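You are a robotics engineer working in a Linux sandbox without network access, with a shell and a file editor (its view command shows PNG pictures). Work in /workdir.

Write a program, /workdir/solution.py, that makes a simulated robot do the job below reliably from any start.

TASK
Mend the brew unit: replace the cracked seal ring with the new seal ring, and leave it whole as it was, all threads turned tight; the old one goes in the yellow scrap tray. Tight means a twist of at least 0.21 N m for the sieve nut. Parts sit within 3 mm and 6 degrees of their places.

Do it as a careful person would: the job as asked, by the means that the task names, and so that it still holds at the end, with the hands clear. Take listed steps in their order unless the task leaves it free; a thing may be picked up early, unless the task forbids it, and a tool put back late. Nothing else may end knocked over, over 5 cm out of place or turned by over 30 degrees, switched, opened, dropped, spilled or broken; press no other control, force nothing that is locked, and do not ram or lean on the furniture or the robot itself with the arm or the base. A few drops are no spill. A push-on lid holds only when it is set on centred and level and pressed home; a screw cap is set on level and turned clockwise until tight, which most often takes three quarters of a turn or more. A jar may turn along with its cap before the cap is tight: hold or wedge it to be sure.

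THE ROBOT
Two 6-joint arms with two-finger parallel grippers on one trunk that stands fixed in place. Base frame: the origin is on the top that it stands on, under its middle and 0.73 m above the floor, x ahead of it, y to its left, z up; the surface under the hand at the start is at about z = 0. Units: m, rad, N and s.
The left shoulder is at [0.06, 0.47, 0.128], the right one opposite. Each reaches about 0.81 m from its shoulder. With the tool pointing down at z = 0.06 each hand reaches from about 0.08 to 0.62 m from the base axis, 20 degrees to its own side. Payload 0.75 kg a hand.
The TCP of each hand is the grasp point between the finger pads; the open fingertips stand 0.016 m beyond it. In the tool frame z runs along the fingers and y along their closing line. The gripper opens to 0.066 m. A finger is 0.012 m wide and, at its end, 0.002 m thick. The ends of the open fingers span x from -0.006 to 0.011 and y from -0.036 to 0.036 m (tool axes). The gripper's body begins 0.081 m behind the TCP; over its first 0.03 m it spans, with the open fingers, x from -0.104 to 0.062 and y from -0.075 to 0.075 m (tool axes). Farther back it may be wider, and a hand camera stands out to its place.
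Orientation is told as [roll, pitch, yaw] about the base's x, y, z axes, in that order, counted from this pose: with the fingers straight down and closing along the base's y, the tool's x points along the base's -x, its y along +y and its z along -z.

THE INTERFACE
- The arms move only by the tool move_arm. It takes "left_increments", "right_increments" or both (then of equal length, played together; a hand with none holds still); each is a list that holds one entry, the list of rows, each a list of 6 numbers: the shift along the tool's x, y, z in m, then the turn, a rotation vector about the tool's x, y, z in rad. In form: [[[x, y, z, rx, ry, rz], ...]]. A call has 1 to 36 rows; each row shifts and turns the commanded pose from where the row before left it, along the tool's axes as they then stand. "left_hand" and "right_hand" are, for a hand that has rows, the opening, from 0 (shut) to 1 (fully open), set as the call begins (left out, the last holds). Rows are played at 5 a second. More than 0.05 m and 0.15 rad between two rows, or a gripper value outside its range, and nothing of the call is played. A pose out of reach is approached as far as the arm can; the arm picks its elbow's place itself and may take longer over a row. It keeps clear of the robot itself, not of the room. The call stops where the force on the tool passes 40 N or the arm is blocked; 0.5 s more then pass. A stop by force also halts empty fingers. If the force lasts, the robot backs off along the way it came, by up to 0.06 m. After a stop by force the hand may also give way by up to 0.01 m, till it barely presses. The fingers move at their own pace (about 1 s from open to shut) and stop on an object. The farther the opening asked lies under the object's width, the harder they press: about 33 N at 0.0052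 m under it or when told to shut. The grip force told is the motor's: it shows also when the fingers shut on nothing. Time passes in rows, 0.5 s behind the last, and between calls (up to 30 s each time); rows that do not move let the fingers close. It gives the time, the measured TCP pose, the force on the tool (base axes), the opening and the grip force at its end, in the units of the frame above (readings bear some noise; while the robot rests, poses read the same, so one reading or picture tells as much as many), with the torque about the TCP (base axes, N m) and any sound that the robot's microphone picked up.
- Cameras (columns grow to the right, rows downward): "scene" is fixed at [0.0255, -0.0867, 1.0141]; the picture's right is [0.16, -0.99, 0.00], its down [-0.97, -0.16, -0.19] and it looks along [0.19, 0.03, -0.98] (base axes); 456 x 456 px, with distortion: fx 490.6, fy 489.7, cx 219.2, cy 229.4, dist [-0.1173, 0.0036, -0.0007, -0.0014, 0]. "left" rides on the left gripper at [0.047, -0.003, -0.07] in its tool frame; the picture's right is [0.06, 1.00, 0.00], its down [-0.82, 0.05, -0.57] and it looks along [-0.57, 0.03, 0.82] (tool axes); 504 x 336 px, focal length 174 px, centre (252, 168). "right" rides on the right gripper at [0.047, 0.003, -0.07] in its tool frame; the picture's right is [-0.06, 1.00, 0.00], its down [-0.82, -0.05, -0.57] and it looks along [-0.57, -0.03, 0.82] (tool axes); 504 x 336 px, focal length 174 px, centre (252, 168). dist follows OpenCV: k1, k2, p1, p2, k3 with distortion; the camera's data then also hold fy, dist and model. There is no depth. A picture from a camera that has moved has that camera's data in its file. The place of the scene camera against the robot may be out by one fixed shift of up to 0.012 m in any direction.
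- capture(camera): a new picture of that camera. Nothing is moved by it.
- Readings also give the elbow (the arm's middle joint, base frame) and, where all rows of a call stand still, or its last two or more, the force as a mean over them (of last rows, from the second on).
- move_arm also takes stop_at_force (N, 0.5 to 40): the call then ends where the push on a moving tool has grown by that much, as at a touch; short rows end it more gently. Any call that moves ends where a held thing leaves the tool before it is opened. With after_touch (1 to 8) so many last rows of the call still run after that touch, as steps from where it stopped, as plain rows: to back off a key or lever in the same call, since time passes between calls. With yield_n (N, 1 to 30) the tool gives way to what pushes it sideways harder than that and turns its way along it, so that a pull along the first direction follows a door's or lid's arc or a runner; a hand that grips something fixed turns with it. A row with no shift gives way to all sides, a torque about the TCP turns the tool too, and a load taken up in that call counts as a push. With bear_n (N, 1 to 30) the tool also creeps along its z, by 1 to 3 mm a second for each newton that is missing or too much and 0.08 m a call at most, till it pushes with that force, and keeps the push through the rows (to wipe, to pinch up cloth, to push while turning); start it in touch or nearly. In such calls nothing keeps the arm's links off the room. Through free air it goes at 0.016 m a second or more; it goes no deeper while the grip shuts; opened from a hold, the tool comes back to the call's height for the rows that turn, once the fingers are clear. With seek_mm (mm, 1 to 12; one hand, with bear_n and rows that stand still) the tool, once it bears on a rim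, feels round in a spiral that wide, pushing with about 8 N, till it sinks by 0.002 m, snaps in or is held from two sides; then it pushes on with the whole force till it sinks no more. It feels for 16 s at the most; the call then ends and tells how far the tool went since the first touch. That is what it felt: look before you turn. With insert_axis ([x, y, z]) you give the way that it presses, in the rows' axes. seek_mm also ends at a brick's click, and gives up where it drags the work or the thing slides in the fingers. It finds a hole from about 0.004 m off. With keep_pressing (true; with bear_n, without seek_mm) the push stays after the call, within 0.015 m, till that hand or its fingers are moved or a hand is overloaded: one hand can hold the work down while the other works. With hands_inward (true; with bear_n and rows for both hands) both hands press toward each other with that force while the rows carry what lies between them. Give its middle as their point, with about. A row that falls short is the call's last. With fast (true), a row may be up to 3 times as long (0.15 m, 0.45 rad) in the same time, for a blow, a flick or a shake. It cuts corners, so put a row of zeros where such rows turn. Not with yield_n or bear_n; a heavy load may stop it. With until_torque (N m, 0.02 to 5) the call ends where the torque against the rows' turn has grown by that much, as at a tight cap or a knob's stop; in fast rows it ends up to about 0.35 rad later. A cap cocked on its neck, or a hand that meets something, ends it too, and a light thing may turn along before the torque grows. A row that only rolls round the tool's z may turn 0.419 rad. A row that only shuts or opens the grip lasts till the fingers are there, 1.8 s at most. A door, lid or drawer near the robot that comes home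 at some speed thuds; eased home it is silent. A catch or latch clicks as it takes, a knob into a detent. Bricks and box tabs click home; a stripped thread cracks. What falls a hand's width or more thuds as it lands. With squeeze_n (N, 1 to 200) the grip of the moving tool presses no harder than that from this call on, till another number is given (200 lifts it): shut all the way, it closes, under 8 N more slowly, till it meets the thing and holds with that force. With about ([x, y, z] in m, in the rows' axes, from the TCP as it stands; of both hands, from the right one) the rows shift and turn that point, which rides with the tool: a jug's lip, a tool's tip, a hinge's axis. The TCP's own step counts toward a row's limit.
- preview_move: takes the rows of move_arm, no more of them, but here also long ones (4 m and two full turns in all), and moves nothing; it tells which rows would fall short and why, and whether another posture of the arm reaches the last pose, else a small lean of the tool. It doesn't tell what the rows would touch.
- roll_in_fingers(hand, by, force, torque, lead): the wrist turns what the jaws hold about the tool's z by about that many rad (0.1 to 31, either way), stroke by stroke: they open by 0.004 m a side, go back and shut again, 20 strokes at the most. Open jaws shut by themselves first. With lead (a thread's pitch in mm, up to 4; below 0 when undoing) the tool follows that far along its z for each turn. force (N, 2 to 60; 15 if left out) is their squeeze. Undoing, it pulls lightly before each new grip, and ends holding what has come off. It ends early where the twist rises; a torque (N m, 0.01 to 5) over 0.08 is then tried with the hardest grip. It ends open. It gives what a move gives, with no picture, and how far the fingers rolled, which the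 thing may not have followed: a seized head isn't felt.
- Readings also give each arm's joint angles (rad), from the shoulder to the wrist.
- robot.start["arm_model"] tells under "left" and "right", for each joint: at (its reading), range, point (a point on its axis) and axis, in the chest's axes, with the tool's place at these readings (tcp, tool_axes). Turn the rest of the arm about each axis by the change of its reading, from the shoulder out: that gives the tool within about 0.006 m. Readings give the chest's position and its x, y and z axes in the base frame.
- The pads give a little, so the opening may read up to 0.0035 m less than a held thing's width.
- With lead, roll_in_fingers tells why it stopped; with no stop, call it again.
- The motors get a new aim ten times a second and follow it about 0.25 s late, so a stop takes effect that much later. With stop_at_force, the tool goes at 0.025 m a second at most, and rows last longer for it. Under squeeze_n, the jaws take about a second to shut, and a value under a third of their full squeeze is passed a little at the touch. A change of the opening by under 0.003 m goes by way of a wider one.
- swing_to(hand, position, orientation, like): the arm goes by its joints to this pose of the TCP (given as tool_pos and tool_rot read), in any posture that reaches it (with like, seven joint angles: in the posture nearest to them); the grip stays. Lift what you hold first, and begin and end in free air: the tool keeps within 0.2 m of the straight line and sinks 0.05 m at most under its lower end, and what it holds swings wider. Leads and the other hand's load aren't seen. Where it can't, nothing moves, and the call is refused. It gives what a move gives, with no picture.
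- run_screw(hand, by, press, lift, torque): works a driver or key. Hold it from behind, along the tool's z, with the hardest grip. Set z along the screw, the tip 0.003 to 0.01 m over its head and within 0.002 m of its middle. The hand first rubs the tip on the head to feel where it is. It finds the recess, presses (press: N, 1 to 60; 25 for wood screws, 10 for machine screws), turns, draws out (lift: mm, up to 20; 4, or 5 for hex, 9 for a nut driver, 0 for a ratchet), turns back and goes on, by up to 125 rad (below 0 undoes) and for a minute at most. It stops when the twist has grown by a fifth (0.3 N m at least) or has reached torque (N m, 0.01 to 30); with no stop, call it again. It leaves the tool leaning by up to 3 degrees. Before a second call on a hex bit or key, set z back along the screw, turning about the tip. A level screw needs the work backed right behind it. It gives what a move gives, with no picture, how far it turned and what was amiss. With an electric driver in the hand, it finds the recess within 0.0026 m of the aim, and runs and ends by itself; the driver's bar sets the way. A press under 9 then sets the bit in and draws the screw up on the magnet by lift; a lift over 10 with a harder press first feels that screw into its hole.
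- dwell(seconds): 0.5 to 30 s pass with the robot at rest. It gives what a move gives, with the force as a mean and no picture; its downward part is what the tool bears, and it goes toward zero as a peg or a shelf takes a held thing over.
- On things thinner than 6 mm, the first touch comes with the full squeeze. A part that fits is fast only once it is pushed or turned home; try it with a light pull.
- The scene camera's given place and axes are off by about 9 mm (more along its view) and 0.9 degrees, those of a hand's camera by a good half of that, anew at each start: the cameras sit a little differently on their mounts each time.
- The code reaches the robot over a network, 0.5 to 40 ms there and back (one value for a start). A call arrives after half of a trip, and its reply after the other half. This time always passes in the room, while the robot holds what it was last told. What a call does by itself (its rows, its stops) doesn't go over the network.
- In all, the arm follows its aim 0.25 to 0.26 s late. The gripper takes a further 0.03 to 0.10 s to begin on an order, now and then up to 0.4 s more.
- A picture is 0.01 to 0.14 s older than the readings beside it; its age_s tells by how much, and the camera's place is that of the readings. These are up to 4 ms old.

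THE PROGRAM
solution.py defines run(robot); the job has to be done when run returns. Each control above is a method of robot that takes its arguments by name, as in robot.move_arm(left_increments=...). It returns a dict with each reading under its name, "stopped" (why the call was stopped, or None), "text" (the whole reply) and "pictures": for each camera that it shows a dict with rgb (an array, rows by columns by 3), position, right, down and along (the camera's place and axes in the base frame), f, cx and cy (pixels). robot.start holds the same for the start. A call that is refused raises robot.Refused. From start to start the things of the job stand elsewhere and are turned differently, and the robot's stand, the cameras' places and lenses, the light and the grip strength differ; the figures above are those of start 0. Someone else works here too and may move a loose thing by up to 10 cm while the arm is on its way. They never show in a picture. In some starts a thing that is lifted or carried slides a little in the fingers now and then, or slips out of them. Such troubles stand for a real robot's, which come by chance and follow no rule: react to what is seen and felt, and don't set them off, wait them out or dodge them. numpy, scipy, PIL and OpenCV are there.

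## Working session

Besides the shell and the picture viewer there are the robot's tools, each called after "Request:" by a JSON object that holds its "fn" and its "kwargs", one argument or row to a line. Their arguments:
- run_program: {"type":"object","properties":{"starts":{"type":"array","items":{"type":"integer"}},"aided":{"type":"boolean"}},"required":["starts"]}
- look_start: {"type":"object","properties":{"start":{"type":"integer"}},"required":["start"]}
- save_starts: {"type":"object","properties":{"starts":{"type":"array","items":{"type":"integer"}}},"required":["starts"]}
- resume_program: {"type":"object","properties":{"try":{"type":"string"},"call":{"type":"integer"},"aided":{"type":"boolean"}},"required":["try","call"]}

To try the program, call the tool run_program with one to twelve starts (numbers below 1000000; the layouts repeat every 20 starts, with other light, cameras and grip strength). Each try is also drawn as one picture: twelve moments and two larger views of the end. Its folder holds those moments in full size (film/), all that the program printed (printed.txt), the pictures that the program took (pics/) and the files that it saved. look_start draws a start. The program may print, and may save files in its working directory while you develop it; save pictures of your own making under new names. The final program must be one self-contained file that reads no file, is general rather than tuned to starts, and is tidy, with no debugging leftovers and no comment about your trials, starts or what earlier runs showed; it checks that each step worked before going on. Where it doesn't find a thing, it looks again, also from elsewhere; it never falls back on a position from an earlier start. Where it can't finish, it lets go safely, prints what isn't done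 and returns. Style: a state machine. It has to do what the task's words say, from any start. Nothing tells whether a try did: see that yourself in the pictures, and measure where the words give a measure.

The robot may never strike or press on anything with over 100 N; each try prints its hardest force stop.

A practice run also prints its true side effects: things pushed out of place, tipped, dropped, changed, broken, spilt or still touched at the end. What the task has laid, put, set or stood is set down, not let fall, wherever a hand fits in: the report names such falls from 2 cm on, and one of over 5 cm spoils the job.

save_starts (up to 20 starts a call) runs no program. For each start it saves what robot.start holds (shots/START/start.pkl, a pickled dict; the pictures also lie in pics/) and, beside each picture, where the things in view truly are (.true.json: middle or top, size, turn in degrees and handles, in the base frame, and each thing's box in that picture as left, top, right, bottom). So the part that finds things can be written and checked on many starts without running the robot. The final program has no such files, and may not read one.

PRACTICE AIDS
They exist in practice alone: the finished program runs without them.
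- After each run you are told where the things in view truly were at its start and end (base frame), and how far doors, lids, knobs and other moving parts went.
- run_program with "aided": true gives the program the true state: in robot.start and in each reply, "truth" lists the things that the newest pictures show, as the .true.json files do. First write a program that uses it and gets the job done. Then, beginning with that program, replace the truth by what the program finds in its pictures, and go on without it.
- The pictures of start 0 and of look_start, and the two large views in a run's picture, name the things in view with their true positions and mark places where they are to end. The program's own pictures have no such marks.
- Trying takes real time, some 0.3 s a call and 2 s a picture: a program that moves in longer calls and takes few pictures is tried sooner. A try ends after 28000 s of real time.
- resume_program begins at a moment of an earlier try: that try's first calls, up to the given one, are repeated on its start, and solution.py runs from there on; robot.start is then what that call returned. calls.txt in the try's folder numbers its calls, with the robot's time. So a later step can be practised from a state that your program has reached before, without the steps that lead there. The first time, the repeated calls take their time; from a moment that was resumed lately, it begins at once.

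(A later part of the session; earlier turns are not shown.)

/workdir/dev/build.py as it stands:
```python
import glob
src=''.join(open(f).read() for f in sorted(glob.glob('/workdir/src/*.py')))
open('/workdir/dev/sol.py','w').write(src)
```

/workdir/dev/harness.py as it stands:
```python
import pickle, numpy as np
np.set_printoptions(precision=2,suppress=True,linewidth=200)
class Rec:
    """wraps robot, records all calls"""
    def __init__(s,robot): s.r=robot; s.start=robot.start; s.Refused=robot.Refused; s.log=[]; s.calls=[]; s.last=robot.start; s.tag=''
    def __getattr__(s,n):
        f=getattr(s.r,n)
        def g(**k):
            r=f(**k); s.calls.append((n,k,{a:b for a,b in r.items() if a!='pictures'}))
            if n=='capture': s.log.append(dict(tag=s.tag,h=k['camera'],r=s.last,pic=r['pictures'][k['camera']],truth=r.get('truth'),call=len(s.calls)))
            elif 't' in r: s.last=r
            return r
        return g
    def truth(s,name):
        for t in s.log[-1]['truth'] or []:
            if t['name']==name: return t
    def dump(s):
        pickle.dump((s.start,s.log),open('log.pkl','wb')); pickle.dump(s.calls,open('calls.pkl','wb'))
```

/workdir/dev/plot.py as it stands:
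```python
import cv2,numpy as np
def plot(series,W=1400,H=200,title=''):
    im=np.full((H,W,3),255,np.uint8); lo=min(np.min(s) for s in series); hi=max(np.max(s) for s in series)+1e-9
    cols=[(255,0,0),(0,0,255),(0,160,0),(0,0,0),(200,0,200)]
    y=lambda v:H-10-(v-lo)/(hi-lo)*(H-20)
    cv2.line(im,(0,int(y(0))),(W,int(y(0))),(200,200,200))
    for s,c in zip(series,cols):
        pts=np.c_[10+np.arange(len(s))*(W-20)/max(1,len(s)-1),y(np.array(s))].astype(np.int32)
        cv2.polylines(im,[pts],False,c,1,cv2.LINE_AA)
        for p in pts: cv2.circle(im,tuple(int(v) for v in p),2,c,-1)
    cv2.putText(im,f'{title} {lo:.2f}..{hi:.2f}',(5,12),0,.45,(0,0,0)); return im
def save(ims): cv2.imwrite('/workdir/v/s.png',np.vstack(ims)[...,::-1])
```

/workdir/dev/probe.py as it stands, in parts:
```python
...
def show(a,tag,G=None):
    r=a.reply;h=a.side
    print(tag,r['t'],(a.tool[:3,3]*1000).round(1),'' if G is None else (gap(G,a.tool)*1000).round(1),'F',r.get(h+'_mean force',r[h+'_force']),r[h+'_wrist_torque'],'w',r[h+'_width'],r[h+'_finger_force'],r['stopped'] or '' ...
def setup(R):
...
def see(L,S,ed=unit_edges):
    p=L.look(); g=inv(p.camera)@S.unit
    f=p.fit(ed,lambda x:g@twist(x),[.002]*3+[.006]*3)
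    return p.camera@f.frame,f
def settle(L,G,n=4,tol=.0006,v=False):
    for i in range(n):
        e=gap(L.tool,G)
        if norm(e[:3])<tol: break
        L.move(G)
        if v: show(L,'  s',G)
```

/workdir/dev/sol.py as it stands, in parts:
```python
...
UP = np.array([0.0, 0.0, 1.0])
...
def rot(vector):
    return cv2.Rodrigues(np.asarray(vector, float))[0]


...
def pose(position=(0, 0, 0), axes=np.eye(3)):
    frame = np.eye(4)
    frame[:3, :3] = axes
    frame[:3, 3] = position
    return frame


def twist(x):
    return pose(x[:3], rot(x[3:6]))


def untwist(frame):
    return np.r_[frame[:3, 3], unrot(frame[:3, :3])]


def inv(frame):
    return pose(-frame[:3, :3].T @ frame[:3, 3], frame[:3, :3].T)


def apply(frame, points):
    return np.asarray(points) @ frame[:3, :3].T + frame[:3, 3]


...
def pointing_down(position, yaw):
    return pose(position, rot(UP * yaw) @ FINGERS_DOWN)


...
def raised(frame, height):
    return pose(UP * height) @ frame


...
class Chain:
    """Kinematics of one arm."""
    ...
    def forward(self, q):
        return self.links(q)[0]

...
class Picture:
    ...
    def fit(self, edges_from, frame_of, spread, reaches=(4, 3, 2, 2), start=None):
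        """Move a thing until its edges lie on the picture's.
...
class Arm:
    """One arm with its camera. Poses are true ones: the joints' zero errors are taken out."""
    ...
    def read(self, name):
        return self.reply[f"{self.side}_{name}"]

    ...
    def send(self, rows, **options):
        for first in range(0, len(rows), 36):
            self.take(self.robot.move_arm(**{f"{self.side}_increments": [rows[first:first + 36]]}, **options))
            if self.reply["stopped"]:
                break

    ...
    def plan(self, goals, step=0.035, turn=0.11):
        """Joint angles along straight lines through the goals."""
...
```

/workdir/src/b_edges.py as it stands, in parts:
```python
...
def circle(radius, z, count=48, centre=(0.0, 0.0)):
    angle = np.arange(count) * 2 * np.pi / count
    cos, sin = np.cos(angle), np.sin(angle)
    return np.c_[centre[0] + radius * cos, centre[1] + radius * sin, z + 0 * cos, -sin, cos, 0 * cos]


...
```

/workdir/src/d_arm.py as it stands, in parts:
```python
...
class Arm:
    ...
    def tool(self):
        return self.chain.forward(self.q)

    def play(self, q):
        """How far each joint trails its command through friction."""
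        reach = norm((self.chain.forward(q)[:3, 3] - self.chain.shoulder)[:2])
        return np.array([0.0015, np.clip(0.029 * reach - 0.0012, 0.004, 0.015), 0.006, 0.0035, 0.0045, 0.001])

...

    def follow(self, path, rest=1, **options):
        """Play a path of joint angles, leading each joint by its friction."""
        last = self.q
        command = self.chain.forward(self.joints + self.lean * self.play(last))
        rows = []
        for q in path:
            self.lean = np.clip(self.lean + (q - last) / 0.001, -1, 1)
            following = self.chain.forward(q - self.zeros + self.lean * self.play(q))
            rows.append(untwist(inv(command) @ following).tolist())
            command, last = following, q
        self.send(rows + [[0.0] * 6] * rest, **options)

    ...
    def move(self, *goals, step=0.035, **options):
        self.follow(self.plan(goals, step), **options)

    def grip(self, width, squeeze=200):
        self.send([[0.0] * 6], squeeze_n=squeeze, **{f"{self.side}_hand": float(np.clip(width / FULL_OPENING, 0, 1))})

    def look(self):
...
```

View /workdir/v/s.png

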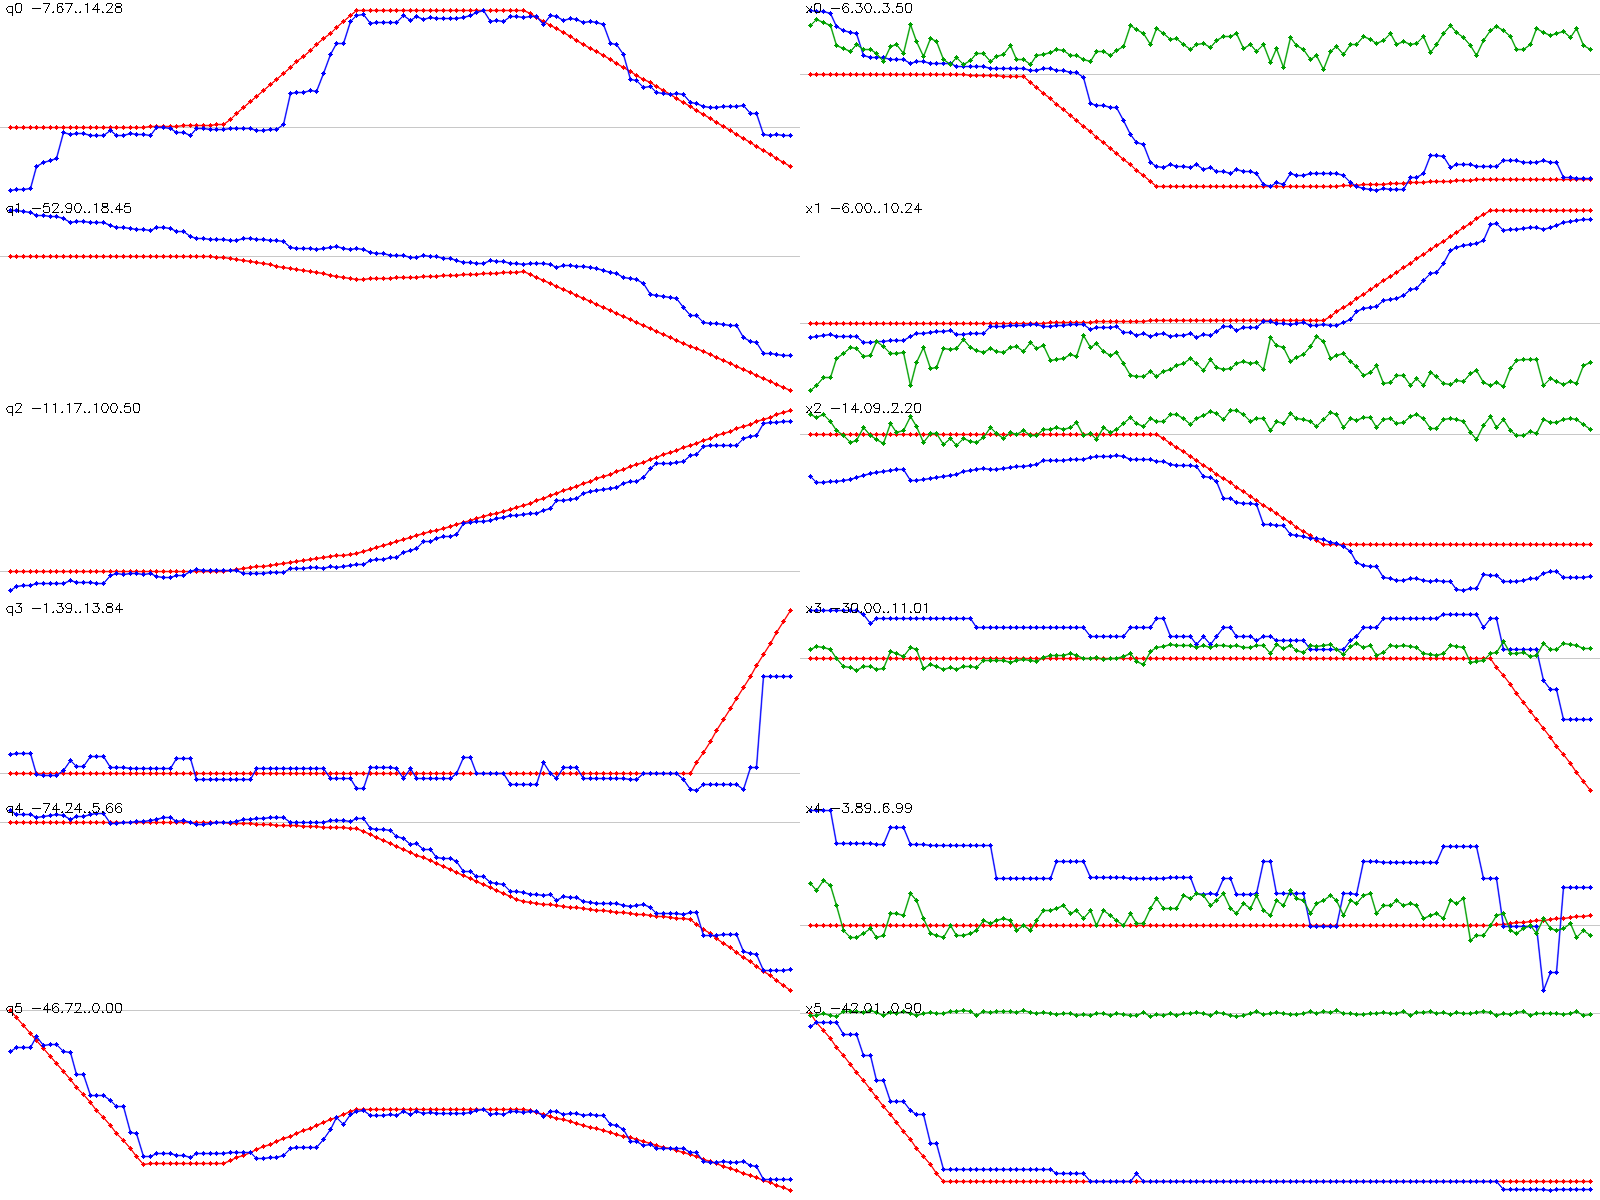

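```bash
cd /workdir; cat > solution.py <<'EOF'
import sys; sys.path.insert(0,'/workdir/dev')
from probe import *
import pickle
def run(robot):
    R=Rec(robot); L=Arm(R,'left'); rng=np.random.default_rng(1)
    cmd=L.tool; out=[]
    def play(path,rest):
        nonlocal cmd
        rows=[]
        for q in path:
            T=L.chain.forward(q); rows.append(untwist(inv(cmd)@T).tolist()); cmd=T
        L.send(rows+[[0,0,0,0,0,a] for a in (.03,-.06,.03)]+[[0.]*6]*rest); out.append((path[-1],L.joints,np.array(L.read('joint angles'))[Chain.JOINTS],L.read('force'),L.read('wrist_torque'),L.reply['t']))
    p=L.plan([pointing_down([.22,.12,.2],0)]); play(p,2); q0=p[-1]; d=np.zeros(6); s=np.ones(6)
    for i in range(4): play([q0],0)
    for i in range(110):
        s=np.where(np.abs(d)>.018,-np.sign(d),np.where(rng.random(6)<.12,-s,s))
        d=d+s*rng.random(6)*.006*(i%10!=9)
        play([q0+d],0)
    pickle.dump(out,open('id.pkl','wb'))
EOF
```

```text
(no output)
```

Request:
{"fn": "run_program", "kwargs": {
  "starts": [0],
  "aided": true
}}

```text
start 0: the program ran to its end; ended at 154 s after 115 calls; force stops 0; side effects: none; picture: runs/012_start0/film.png
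truly, at the start (base frame, m): new seal ring middle [0.178, -0.146, 0.004], turned 31.0 degrees; shower sieve middle [0.26, 0.09, 0.105], turned -90.0 degrees; sieve nut middle [0.26, 0.09, 0.118], turned -90.0 degrees; cracked seal ring middle [0.26, 0.09, 0.096], turned -90.0 degrees; yellow scrap tray top [0.299, -0.226, 0.004], turned -71.0 degrees; scrap tray middle [0.299, -0.226, 0.013], turned -71.0 degrees; leaflet middle [0.547, 0.077, 0.133], turned -86.0 degrees
truly, at the end (base frame, m): new seal ring middle [0.178, -0.146, 0.004], turned 31.0 degrees; shower sieve middle [0.26, 0.09, 0.105], turned -90.0 degrees; sieve nut middle [0.26, 0.09, 0.118], turned -90.0 degrees; cracked seal ring middle [0.26, 0.09, 0.096], turned -90.0 degrees; yellow scrap tray top [0.299, -0.226, 0.004], turned -71.0 degrees; scrap tray middle [0.299, -0.226, 0.013], turned -71.0 degrees; leaflet middle [0.547, 0.077, 0.133], turned -86.0 degrees
```

```bash
cd /workdir/dev; python3 -c "
from plot import *
import pickle,glob
o=pickle.load(open(sorted(glob.glob('../runs/*/id.pkl'))[-1],'rb'))
c=np.array([x[0] for x in o]);m=np.array([x[1] for x in o]); q0=c[0].copy(); c=(c-q0)*1000;m=(m-q0)*1000
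save([plot([c[:,j],m[:,j],c[:,j]-m[:,j]],title=str(j)) for j in range(6)])
"
```

```text
(no output)
```

View /workdir/v/s.png

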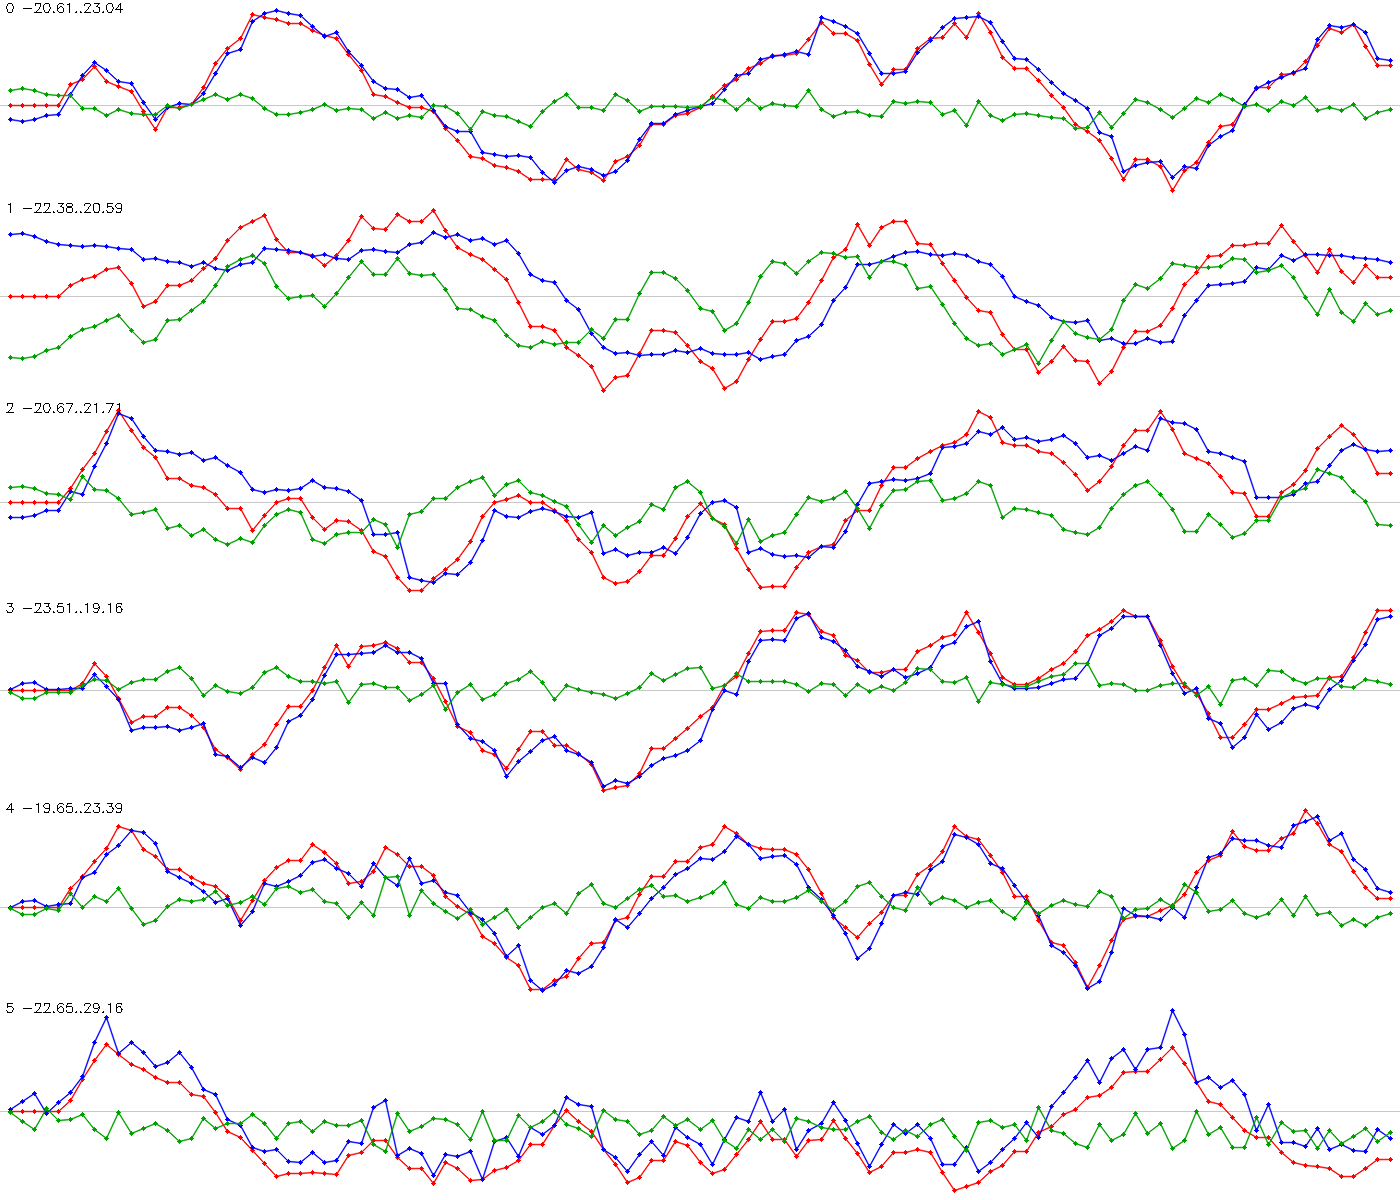

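```bash
cd /workdir; sed -i 's/(.03,-.06,.03)/(.08,-.16,.16,-.16,.08)/' solution.py
```

```text
(no output)
```

Request:
{"fn": "run_program", "kwargs": {
  "starts": [0],
  "aided": true
}}

```text
start 0: the program ran to its end; ended at 201 s after 115 calls; force stops 0; side effects: none; picture: runs/013_start0/film.png
truly, at the start (base frame, m): new seal ring middle [0.178, -0.146, 0.004], turned 31.0 degrees; shower sieve middle [0.26, 0.09, 0.105], turned -90.0 degrees; sieve nut middle [0.26, 0.09, 0.118], turned -90.0 degrees; cracked seal ring middle [0.26, 0.09, 0.096], turned -90.0 degrees; yellow scrap tray top [0.299, -0.226, 0.004], turned -71.0 degrees; scrap tray middle [0.299, -0.226, 0.013], turned -71.0 degrees; leaflet middle [0.547, 0.077, 0.133], turned -86.0 degrees
truly, at the end (base frame, m): new seal ring middle [0.178, -0.146, 0.004], turned 31.0 degrees; shower sieve middle [0.26, 0.09, 0.105], turned -90.0 degrees; sieve nut middle [0.26, 0.09, 0.118], turned -90.0 degrees; cracked seal ring middle [0.26, 0.09, 0.096], turned -90.0 degrees; yellow scrap tray top [0.299, -0.226, 0.004], turned -71.0 degrees; scrap tray middle [0.299, -0.226, 0.013], turned -71.0 degrees; leaflet middle [0.547, 0.077, 0.133], turned -86.0 degrees
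```

```bash
cd /workdir/dev; python3 -c "
from plot import *
from scipy.optimize import least_squares
import pickle,glob
np.set_printoptions(precision=2,suppress=True)
for f in sorted(glob.glob('../runs/*/id.pkl')):
  o=pickle.load(open(f,'rb')); print(f)
  c=np.array([x[0] for x in o]);m=np.array([x[1] for x in o]); q0=c[0].copy(); c=(c-q0)*1000;m=(m-q0)*1000; S=[]
  for j in range(6):
    def sim(x):
      y=[m[0,j]]
      for u in c[1:,j]-x[1]:
        v=np.clip(y[-1],u-abs(x[0]),u+abs(x[0])); y.append(v+x[2]*(u-v))
      return np.array(y)
    r=least_squares(lambda x:sim(x)-m[:,j],[4,0,.03],bounds=([0,-9,0],[20,9,.15])); print(j,r.x,r.fun.std().round(2)); S.append(sim(r.x))
save([plot([c[:,j],m[:,j],c[:,j]-m[:,j],S[j]],title=str(j)) for j in range(6)])
"
```

```text
../runs/010_start0/id.pkl
0 [ 2.41 -0.75  0.  ] 2.44
1 [11.2  -2.26  0.03] 1.76
2 [ 6.95 -0.59  0.  ] 3.89
3 [3.38 1.44 0.15] 2.07
4 [1.85 0.43 0.  ] 3.9
5 [ 2.91 -0.12  0.  ] 3.29
../runs/011_start0/id.pkl
0 [3.11 0.77 0.11] 1.41
1 [20.    4.57  0.02] 1.48
2 [15.94 -9.    0.02] 1.96
3 [5.38 0.47 0.03] 0.9
4 [ 2.88 -0.8   0.06] 1.53
5 [2.98 0.18 0.05] 1.89
../runs/012_start0/id.pkl
0 [ 1.82 -0.94  0.15] 1.42
1 [ 9.34 -1.34  0.  ] 1.56
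2 [ 6.35 -1.9   0.15] 2.34
3 [1.42 1.39 0.  ] 1.57
4 [1.68 1.1  0.15] 2.29
5 [ 0.   -5.03  0.  ] 2.97
../runs/013_start0/id.pkl
0 [ 1.45 -0.92  0.15] 1.36
1 [ 8.61 -1.54  0.02] 1.49
2 [ 5.44 -1.85  0.15] 2.37
3 [0.91 1.17 0.07] 1.26
4 [0.42 0.99 0.15] 2.23
5 [ 3.77 -9.    0.  ] 7.42
```

View /workdir/v/s.png

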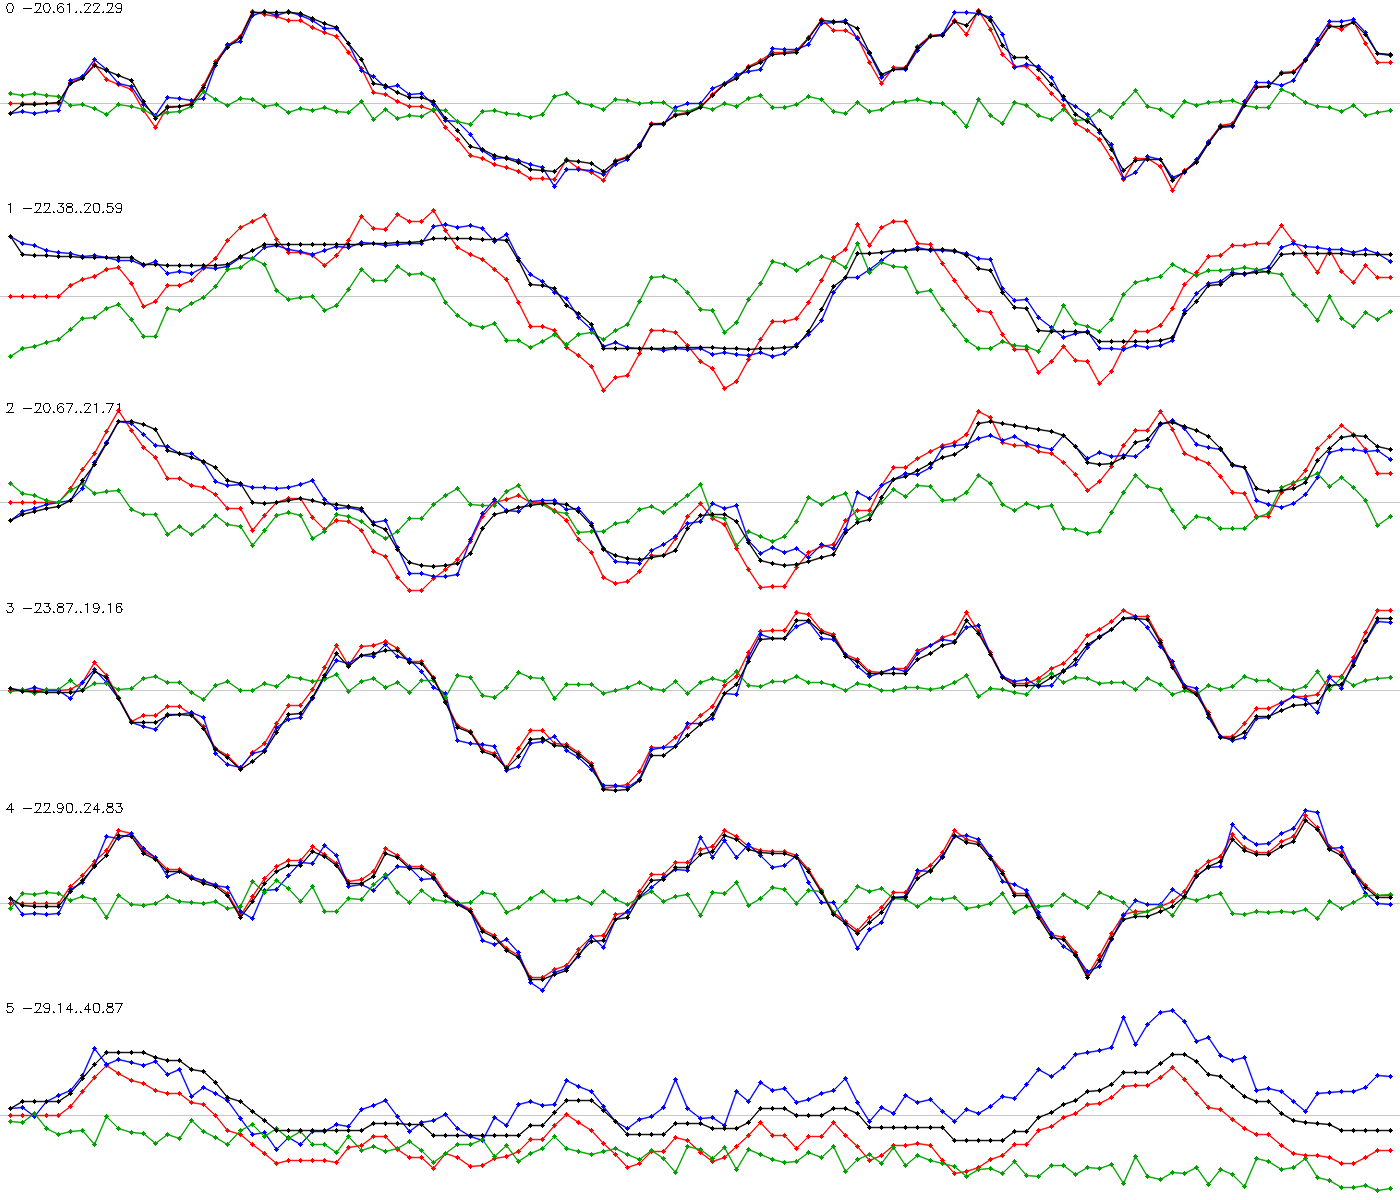

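```bash
cd /workdir; python3 - <<'EOF'
s=open('src/d_arm.py').read()
s=s.replace("np.array([0.0015, np.clip(0.029 * reach - 0.0012, 0.004, 0.015), 0.006, 0.0035, 0.0045, 0.001])","np.array([0.001, np.clip(0.026 * reach - 0.0015, 0.003, 0.014), 0.0045, 0.0008, 0.0005, 0.0])")
s=s.replace('''    def follow(self, path, rest=1, **options):''','''    def follow(self, path, rest=1, rock=0.0, **options):''')
s=s.replace('''        for q in path:
            self.lean = np.clip(self.lean + (q - last) / 0.001, -1, 1)
            following = self.chain.forward(q - self.zeros + self.lean * self.play(q))
''','''        path = path + path[-1:] * (2 if rock else 0)
        for k, q in enumerate(path, 1 - len(path)):
            self.lean = np.clip(self.lean + (q - last) / 0.001, -1, 1)
            roll = pose(axes=rot(UP * rock * (-1) ** k * (k < 0)))
            following = self.chain.forward(q - self.zeros + self.lean * self.play(q)) @ roll
''')
open('src/d_arm.py','w').write(s)
s=open('dev/probe.py').read()
s=s.replace("        L.move(G)\n","        L.move(G,rock=.03)\n")
s+='''
def nutz(L,S):
    p=L.look(); g=inv(p.camera)@S.unit
    f=p.fit(unit_edges,lambda x:g@twist(x),[.002]*3+[.006]*3)
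    fs=[p.fit(lambda e:circle(.0141,.1248,48),lambda x:f.frame@twist(x),[.002,.002,.02,.01,.01,.001],(3,2,2),[0,0,z,0,0,0]) for z in np.arange(0,.02,.002)]
    b=max(fs,key=lambda f:f.hits)
    return p.camera@f.frame,b
'''
open('dev/probe.py','w').write(s)
EOF
python3 dev/build.py
cat > solution.py <<'EOF'
import sys; sys.path.insert(0,'/workdir/dev')
from probe import *
def run(robot):
    R=Rec(robot)
    try:
        L,Rt,S=setup(R)
        U,f=see(L,S,full)
        G=pointing_down(apply(U,[0,0,.15]),-1.8); L.move(G,rock=.03); show(L,'above',G); settle(L,G,v=True)
        U,f=see(L,S,full); z=.130
        for i in range(9):
            G=pointing_down(apply(U,[0,0,z]),-1.8); L.follow(L.plan([G],.005,.14),rock=.0); L.move(G,rock=.03); settle(L,G); show(L,'down',G)
            L.grip(0,200); show(L,'grip',G)
            z+=.0006
            G=pointing_down(apply(U,[0,0,z]),1.3); L.follow(L.plan([G],.005,.14)); show(L,'turn',G)
            L.move(raised(G,.004),rock=.02); show(L,'pull',G)
            U,b=nutz(L,S); print(i,b.x*1000,b.hits,R.truth('sieve nut')['foot_top_z'],R.truth('sieve nut')['yaw'])
            if L.tool[2,3]-G[2,3]>.003:
                L.move(raised(G,.03),step=.004,stop_at_force=12); show(L,'lift',G); U,b=nutz(L,S); print(R.truth('sieve nut')); break
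            L.move(G,rock=.02); L.grip(.045); show(L,'open',G)
    finally: R.dump()
EOF
```

```text
(no output)
```

Request:
{"fn": "run_program", "kwargs": {
  "starts": [0],
  "aided": true
}}

```text
start 0: the program crashed; ended at 11 s after 10 calls; force stops 0; side effects: none; picture: runs/014_start0/film.png
truly, at the start (base frame, m): new seal ring middle [0.178, -0.146, 0.004], turned 31.0 degrees; shower sieve middle [0.26, 0.09, 0.105], turned -90.0 degrees; sieve nut middle [0.26, 0.09, 0.118], turned -90.0 degrees; cracked seal ring middle [0.26, 0.09, 0.096], turned -90.0 degrees; yellow scrap tray top [0.299, -0.226, 0.004], turned -71.0 degrees; scrap tray middle [0.299, -0.226, 0.013], turned -71.0 degrees; leaflet middle [0.547, 0.077, 0.133], turned -86.0 degrees
truly, at the end (base frame, m): new seal ring middle [0.178, -0.146, 0.004], turned 31.0 degrees; shower sieve middle [0.26, 0.09, 0.105], turned -90.0 degrees; sieve nut middle [0.26, 0.09, 0.118], turned -90.0 degrees; cracked seal ring middle [0.26, 0.09, 0.096], turned -90.0 degrees; yellow scrap tray top [0.299, -0.226, 0.004], turned -71.0 degrees; scrap tray middle [0.299, -0.226, 0.013], turned -71.0 degrees; leaflet middle [0.547, 0.077, 0.133], turned -86.0 degrees
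193 0.89 [-12.93 -17.07  -1.66 -48.07  30.72   3.02] [-0.   -0.31  0.4  -2.81  1.67  0.04]
161 0.88 [-0.46  0.24 -0.25  0.35  2.57  1.95] [ 0.   -0.19  0.2  -2.88  1.7  -0.1 ]
165 0.89 [-0.06 -0.57  0.04 -2.02 -2.54  0.38] [-0.   -0.07  0.04 -2.85  1.79 -0.15]
186 0.86 [-0.14  0.17  0.57 -0.68 -0.44 -0.9 ] [ 0.    0.01 -0.04 -2.84  1.82  0.01]
Traceback (most recent call last):
  File "solution.py", line 8, in run
    G=pointing_down(apply(U,[0,0,.15]),-1.8); L.move(G,rock=.03); show(L,'above',G); settle(L,G,v=True)
                                              ~~~~~~^^^^^^^^^^^^
  File "/workdir/dev/sol.py", line 381, in move
    self.follow(self.plan(goals, step), **options)
    ~~~~~~~~~~~^^^^^^^^^^^^^^^^^^^^^^^^^^^^^^^^^^^
  File "/workdir/dev/sol.py", line 364, in follow
    self.send(rows + [[0.0] * 6] * rest, **options)
    ~~~~~~~~~^^^^^^^^^^^^^^^^^^^^^^^^^^^^^^^^^^^^^^
  File "/workdir/dev/sol.py", line 348, in send
    self.take(self.robot.move_arm(**{f"{self.side}_increments": [rows[first:first + 36]]}, **options))
              ~~~~~~~~~~~~~~~~~~~^^^^^^^^^^^^^^^^^^^^^^^^^^^^^^^^^^^^^^^^^^^^^^^^^^^^^^^^^^^^^^^^^^^^
  File "/workdir/dev/harness.py", line 9, in g
    r=f(**k); s.calls.append((n,k,{a:b for a,b in r.items() if a!='pictures'}))
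Refused: row 3 steps farther than a row can; nothing moved
```

```bash
cd /workdir; head -40 $(ls -d runs/* | tail -1)/printed.txt
```

```text
193 0.89 [-12.93 -17.07  -1.66 -48.07  30.72   3.02] [-0.   -0.31  0.4  -2.81  1.67  0.04]
161 0.88 [-0.46  0.24 -0.25  0.35  2.57  1.95] [ 0.   -0.19  0.2  -2.88  1.7  -0.1 ]
165 0.89 [-0.06 -0.57  0.04 -2.02 -2.54  0.38] [-0.   -0.07  0.04 -2.85  1.79 -0.15]
186 0.86 [-0.14  0.17  0.57 -0.68 -0.44 -0.9 ] [ 0.    0.01 -0.04 -2.84  1.82  0.01]
Traceback (most recent call last):
  File "solution.py", line 8, in run
    G=pointing_down(apply(U,[0,0,.15]),-1.8); L.move(G,rock=.03); show(L,'above',G); settle(L,G,v=True)
                                              ~~~~~~^^^^^^^^^^^^
  File "/workdir/dev/sol.py", line 381, in move
    self.follow(self.plan(goals, step), **options)
    ~~~~~~~~~~~^^^^^^^^^^^^^^^^^^^^^^^^^^^^^^^^^^^
  File "/workdir/dev/sol.py", line 364, in follow
    self.send(rows + [[0.0] * 6] * rest, **options)
    ~~~~~~~~~^^^^^^^^^^^^^^^^^^^^^^^^^^^^^^^^^^^^^^
  File "/workdir/dev/sol.py", line 348, in send
    self.take(self.robot.move_arm(**{f"{self.side}_increments": [rows[first:first + 36]]}, **options))
              ~~~~~~~~~~~~~~~~~~~^^^^^^^^^^^^^^^^^^^^^^^^^^^^^^^^^^^^^^^^^^^^^^^^^^^^^^^^^^^^^^^^^^^^
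  File "/workdir/dev/harness.py", line 9, in g
    r=f(**k); s.calls.append((n,k,{a:b for a,b in r.items() if a!='pictures'}))
Refused: row 3 steps farther than a row can; nothing moved
```

```bash
cd /workdir; sed -i 's/rock \* (-1) \*\* k \* (k < 0)/rock * (-1) ** k * (k < 0 and norm(q - last) < 0.06)/' src/d_arm.py; python3 dev/build.py; sed -i 's/,.005,.14)/,.005,.11)/' solution.py
```

```text
(no output)
```

Request:
{"fn": "run_program", "kwargs": {
  "starts": [0],
  "aided": true
}}

```text
start 0: the program ran to its end; ended at 209 s after 102 calls; force stops 0; side effects: none; picture: runs/015_start0/film.png
truly, at the start (base frame, m): new seal ring middle [0.178, -0.146, 0.004], turned 31.0 degrees; shower sieve middle [0.26, 0.09, 0.105], turned -90.0 degrees; sieve nut middle [0.26, 0.09, 0.118], turned -90.0 degrees; cracked seal ring middle [0.26, 0.09, 0.096], turned -90.0 degrees; yellow scrap tray top [0.299, -0.226, 0.004], turned -71.0 degrees; scrap tray middle [0.299, -0.226, 0.013], turned -71.0 degrees; leaflet middle [0.547, 0.077, 0.133], turned -86.0 degrees
truly, at the end (base frame, m): new seal ring middle [0.178, -0.146, 0.004], turned 31.0 degrees; shower sieve middle [0.26, 0.09, 0.105], turned -90.0 degrees; sieve nut middle [0.26, 0.09, 0.123], turned 71.0 degrees; cracked seal ring middle [0.26, 0.09, 0.096], turned -90.0 degrees; yellow scrap tray top [0.299, -0.226, 0.004], turned -71.0 degrees; scrap tray middle [0.299, -0.226, 0.013], turned -71.0 degrees; leaflet middle [0.547, 0.077, 0.133], turned -86.0 degrees
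2 
grip 134.5 [259.6  94.7 132.6] [-0.3 -0.5 -0.5  3.1  1.9 -4.3] F [-2.3, 2.93, 1.92] [0.11, -0.29, 0.03] w 0.0261 33.0 
turn 141.0 [259.8  96.3 133.2] [-0.1  1.1 -0.5  3.5  0.9 -1.2] F [3.3, -6.0, -0.1] [0.23, 0.26, -0.06] w 0.0261 32.6 
pull 142.4 [259.8  96.3 133.3] [-0.1  1.1 -0.4  3.5  1.3  9.8] F [-2.4, 4.6, -16.7] [-0.38, -0.01, 0.1] w 0.0261 33.1 
5 [ 0.15  2.08  1.11 -6.94  0.23  0.  ] 29 [0.113, 0.129] -107.0
open 144.7 [261.   92.9 137.6] [ 1.1 -2.3  3.8 -7.1 -4.4 -5.6] F [-1.78, 3.81, -6.1] [-0.14, -0.17, 0.0] w 0.0448 0.2 
down 156.5 [260.2  95.3 134.1] [0.3 0.2 0.4 1.  2.1 2.8] F [3.1, -7.6, -1.3] [-0.2, -0.09, 0.01] w 0.0448 0.0 
grip 157.7 [259.4  94.7 134. ] [-0.5 -0.4  0.3 -3.1  2.2 -0.3] F [4.58, -9.19, -0.28] [0.04, 0.17, 0.02] w 0.0257 33.1 
turn 164.2 [259.7  96.4 134.2] [-0.2  1.3 -0.1  0.8 -1.5 -2.1] F [-2.4, 4.1, -0.2] [-0.2, 0.21, -0.06] w 0.0257 32.5 
pull 165.5 [259.7  96.3 134.3] [-0.2  1.2 -0.  11.1  2.3  8.2] F [-4.8, 7.5, -4.0] [-0.29, -0.25, 0.06] w 0.0257 33.1 
6 [ 0.13  2.02  1.49 -5.63  1.07  0.  ] 29 [0.114, 0.13] 73.0
open 167.8 [259.9  95.3 136.5] [-0.   0.2  2.2 -3.9 -0.  -3.9] F [2.68, -5.41, -2.78] [0.12, 0.22, 0.0] w 0.0448 0.1 
down 178.4 [259.8  94.7 134.5] [ 0.1 -0.6  0.1 -1.7 -1.2 -2.1] F [-0.5, -1.6, 3.2] [0.09, -0.04, 0.0] w 0.0448 0.1 
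grip 179.5 [259.4  94.9 134.6] [-0.3 -0.4  0.2 -1.2  0.9 -5.2] F [-1.47, 2.09, 2.1] [-0.18, -0.2, 0.01] w 0.0261 32.7 
turn 186.1 [259.8  96.4 135. ] [ 0.1  1.1  0.   6.3 -0.8 -5.8] F [-4.1, 8.0, -1.2] [-0.13, 0.03, -0.08] w 0.026 32.7 
pull 187.4 [259.8  96.5 135.1] [ 0.1  1.3  0.2  4.4  0.9 12.1] F [-3.2, 8.0, -17.7] [-0.21, -0.21, 0.08] w 0.026 33.1 
7 [ 0.05  2.11  2.16 -6.45  1.35 -0.  ] 29 [0.114, 0.13] -108.0
open 189.7 [259.7  94.2 137.4] [ 0.  -1.   2.4 -2.4  1.5 -3.7] F [-1.73, 3.63, -5.32] [0.09, -0.03, 0.0] w 0.0448 0.1 
down 197.7 [259.6  95.6 135. ] [-0.2  0.4  0.1  2.  -2.4  3.1] F [1.3, -3.9, 0.1] [-0.13, 0.01, 0.02] w 0.0448 0.1 
grip 198.8 [259.5  95.7 135. ] [-0.3  0.5  0.1  2.3 -2.  -5.9] F [1.64, -4.39, -0.12] [0.12, 0.14, -0.03] w 0.0259 32.8 
turn 205.4 [259.5  95.8 135.4] [-0.4  0.6 -0.1  0.3  4.  -4.1] F [1.1, -1.4, 4.3] [0.24, 0.2, -0.03] w 0.0258 33.1 
pull 206.7 [259.5  95.7 135.6] [-0.4  0.5  0.1  1.4  1.5 15. ] F [1.1, -2.6, -9.8] [0.11, 0.23, 0.05] w 0.0258 33.1 
8 [ 0.13  1.86  2.83 -8.87  0.37  0.  ] 29 [0.115, 0.131] 72.0
open 209.2 [260.7  94.3 137.9] [ 0.9 -0.9  2.4 -1.8 -3.9 -3.5] F [-2.0, 4.08, -6.74] [-0.26, -0.03, -0.01] w 0.0447 0.1
```

```bash
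cd /workdir; sed -n 5,36p $(ls -d runs/* | tail -1)/printed.txt
```

```text
above 15.3 [259.4  94.9 151.7] [-0.7 -0.4  1.4 -1.1  0.1  2.4] F [-0.4, 2.8, 1.8] [-0.03, -0.13, -0.05] w 0.0661 0.1 
  s 16.6 [259.7  95.6 150. ] [-0.4  0.3 -0.2  2.5 -1.8  2.3] F [-1.2, 1.3, 2.4] [0.1, -0.05, -0.02] w 0.0661 0.0 
down 22.2 [260.1  95.3 131. ] [ 0.5 -0.2  0.2 -1.4  0.9 -0.7] F [-0.9, 0.8, 1.0] [0.16, 0.22, 0.05] w 0.0661 0.1 
grip 23.5 [259.3  94.7 130.6] [-0.3 -0.8 -0.2 -3.2  1.6 -7.8] F [-2.33, 3.43, 1.05] [-0.31, -0.34, -0.02] w 0.0271 32.8 
turn 30.1 [260.1  96.4 131.4] [ 0.5  0.9  0.1  4.1  3.  -2.5] F [-1.3, 2.2, -2.0] [-0.13, 0.23, -0.01] w 0.0271 33.1 
pull 31.4 [260.1  96.4 131.5] [ 0.5  0.9  0.2  4.6  2.  12.6] F [-1.1, 1.4, -12.1] [-0.29, 0.03, 0.06] w 0.0271 32.9 
0 [ 0.02  1.98 -1.08 -6.49  1.43  0.  ] 32 [0.111, 0.127] 89.0
open 33.7 [259.1  94.8 133. ] [-0.5 -0.7  1.6 -2.5 -1.8 -1.3] F [4.81, -8.34, -1.37] [0.13, 0.17, 0.04] w 0.0446 0.1 
down 42.9 [260.   95.7 131. ] [-0.1  0.5  0.3  0.1 -1.6 -0.6] F [5.5, -10.8, 0.1] [0.14, -0.06, 0.03] w 0.0446 0.0 
grip 44.1 [259.7  96.1 131.1] [-0.3  0.9  0.5  2.2 -1.8 -5.5] F [4.18, -7.41, -0.22] [0.12, 0.12, -0.05] w 0.0267 33.3 
turn 50.6 [259.6  95.  131.5] [ -0.5  -0.2   0.2  -1.3   1.8 -11.6] F [-1.2, 1.6, 1.2] [0.16, 0.16, -0.07] w 0.0267 33.0 
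pull 52.0 [259.6  95.1 131.7] [-0.5 -0.1  0.4 -1.1  0.2 14.5] F [2.3, -3.7, -14.1] [-0.26, 0.14, 0.08] w 0.0267 32.5 
1 [-0.02  2.19 -0.64 -6.08  1.52 -0.  ] 29 [0.111, 0.127] -94.0
open 54.3 [259.3  95.2 133.1] [-0.7 -0.   1.8  1.8  2.3 -0.3] F [-2.85, 4.43, -6.59] [-0.19, -0.08, 0.0] w 0.0446 0.0 
down 67.5 [260.   95.  129.9] [ 0.  -0.2 -1.4  2.8  1.1 -4.6] F [1.3, -2.8, 3.2] [0.2, -0.02, -0.04] w 0.0446 0.1 
grip 68.6 [259.5  95.1 129.8] [-0.5 -0.1 -1.5  4.3  2.8 -5.7] F [-1.12, 1.45, 2.26] [-0.07, -0.18, 0.0] w 0.0267 33.1 
turn 75.2 [259.4  96.  130.3] [-0.5  0.8 -1.6 -3.   0.  -6.8] F [3.6, -6.7, -5.6] [-0.01, 0.26, 0.0] w 0.0266 32.8 
pull 76.5 [259.5  96.1 130.7] [-0.5  0.9 -1.2  4.7  2.7 16.4] F [-3.2, 3.5, -16.7] [-0.38, 0.01, 0.15] w 0.0261 33.3 
2 [ 0.17  2.04 -0.6  -6.57  0.81  0.  ] 30 [0.112, 0.128] 82.0
open 78.8 [261.   93.9 136.1] [ 1.  -1.3  4.2  0.4 -3.3 -6.6] F [-1.2, 2.53, -7.49] [-0.23, -0.04, 0.04] w 0.0451 0.0 
down 92.0 [260.   96.4 131. ] [ 0.5  1.1 -1.   0.3 -1.3 -5.6] F [0.8, -1.3, 2.0] [0.0, -0.16, 0.02] w 0.0451 0.0 
grip 93.1 [259.6  96.4 130.9] [ 0.1  1.1 -1.1  1.7  0.5 -6.6] F [0.14, 0.03, 2.57] [0.05, -0.09, 0.0] w 0.0257 33.0 
turn 99.7 [259.4  94.5 131.4] [-0.1 -0.8 -1.2  1.4  0.7 -7.4] F [1.8, -2.0, -1.3] [0.18, 0.19, -0.06] w 0.0257 33.2 
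pull 101.2 [259.4  94.8 132.4] [-0.  -0.5 -0.3  3.6 -1.5 18.8] F [-0.6, 0.7, -20.8] [-0.27, -0.16, 0.06] w 0.0255 33.1 
3 [ 0.27  1.97  0.37 -7.63 -0.02  0.  ] 28 [0.112, 0.128] -104.0
open 103.5 [258.6  96.2 136.2] [-0.8  0.9  3.6  1.4  0.4 -3.9] F [3.83, -7.52, -5.04] [-0.15, -0.17, -0.02] w 0.0446 0.0 
down 114.1 [259.7  94.9 132.2] [-0.1 -0.2 -0.3 -1.4  0.8 -0.5] F [-3.9, 7.5, -2.0] [-0.16, 0.01, 0.01] w 0.0446 0.0 
grip 115.2 [259.6  94.8 132.3] [-0.2 -0.3 -0.2  0.6  0.4 -2.4] F [-3.69, 6.57, -0.71] [-0.27, 0.04, 0.08] w 0.0255 32.8 
turn 121.8 [259.9  96.1 133. ] [ 0.1  1.  -0.1  3.3  3.5 -8.3] F [1.6, -0.9, -0.4] [0.05, 0.21, -0.07] w 0.0255 33.4 
pull 123.1 [259.9  96.1 133.1] [ 0.1  1.  -0.   5.   3.7 16.8] F [-3.4, 5.6, -12.7] [-0.39, 0.04, 0.1] w 0.0255 32.6 
4 [ 0.1   2.02  0.77 -6.97  0.96 -0.  ] 29 [0.113, 0.129] 74.0
open 125.4 [260.2  95.4 133.5] [ 0.4  0.3  0.4  2.5 -2.9 -4. ] F [3.33, -5.89, -2.22] [0.14, 0.19, -0.02] w 0.0449 0.0 
```

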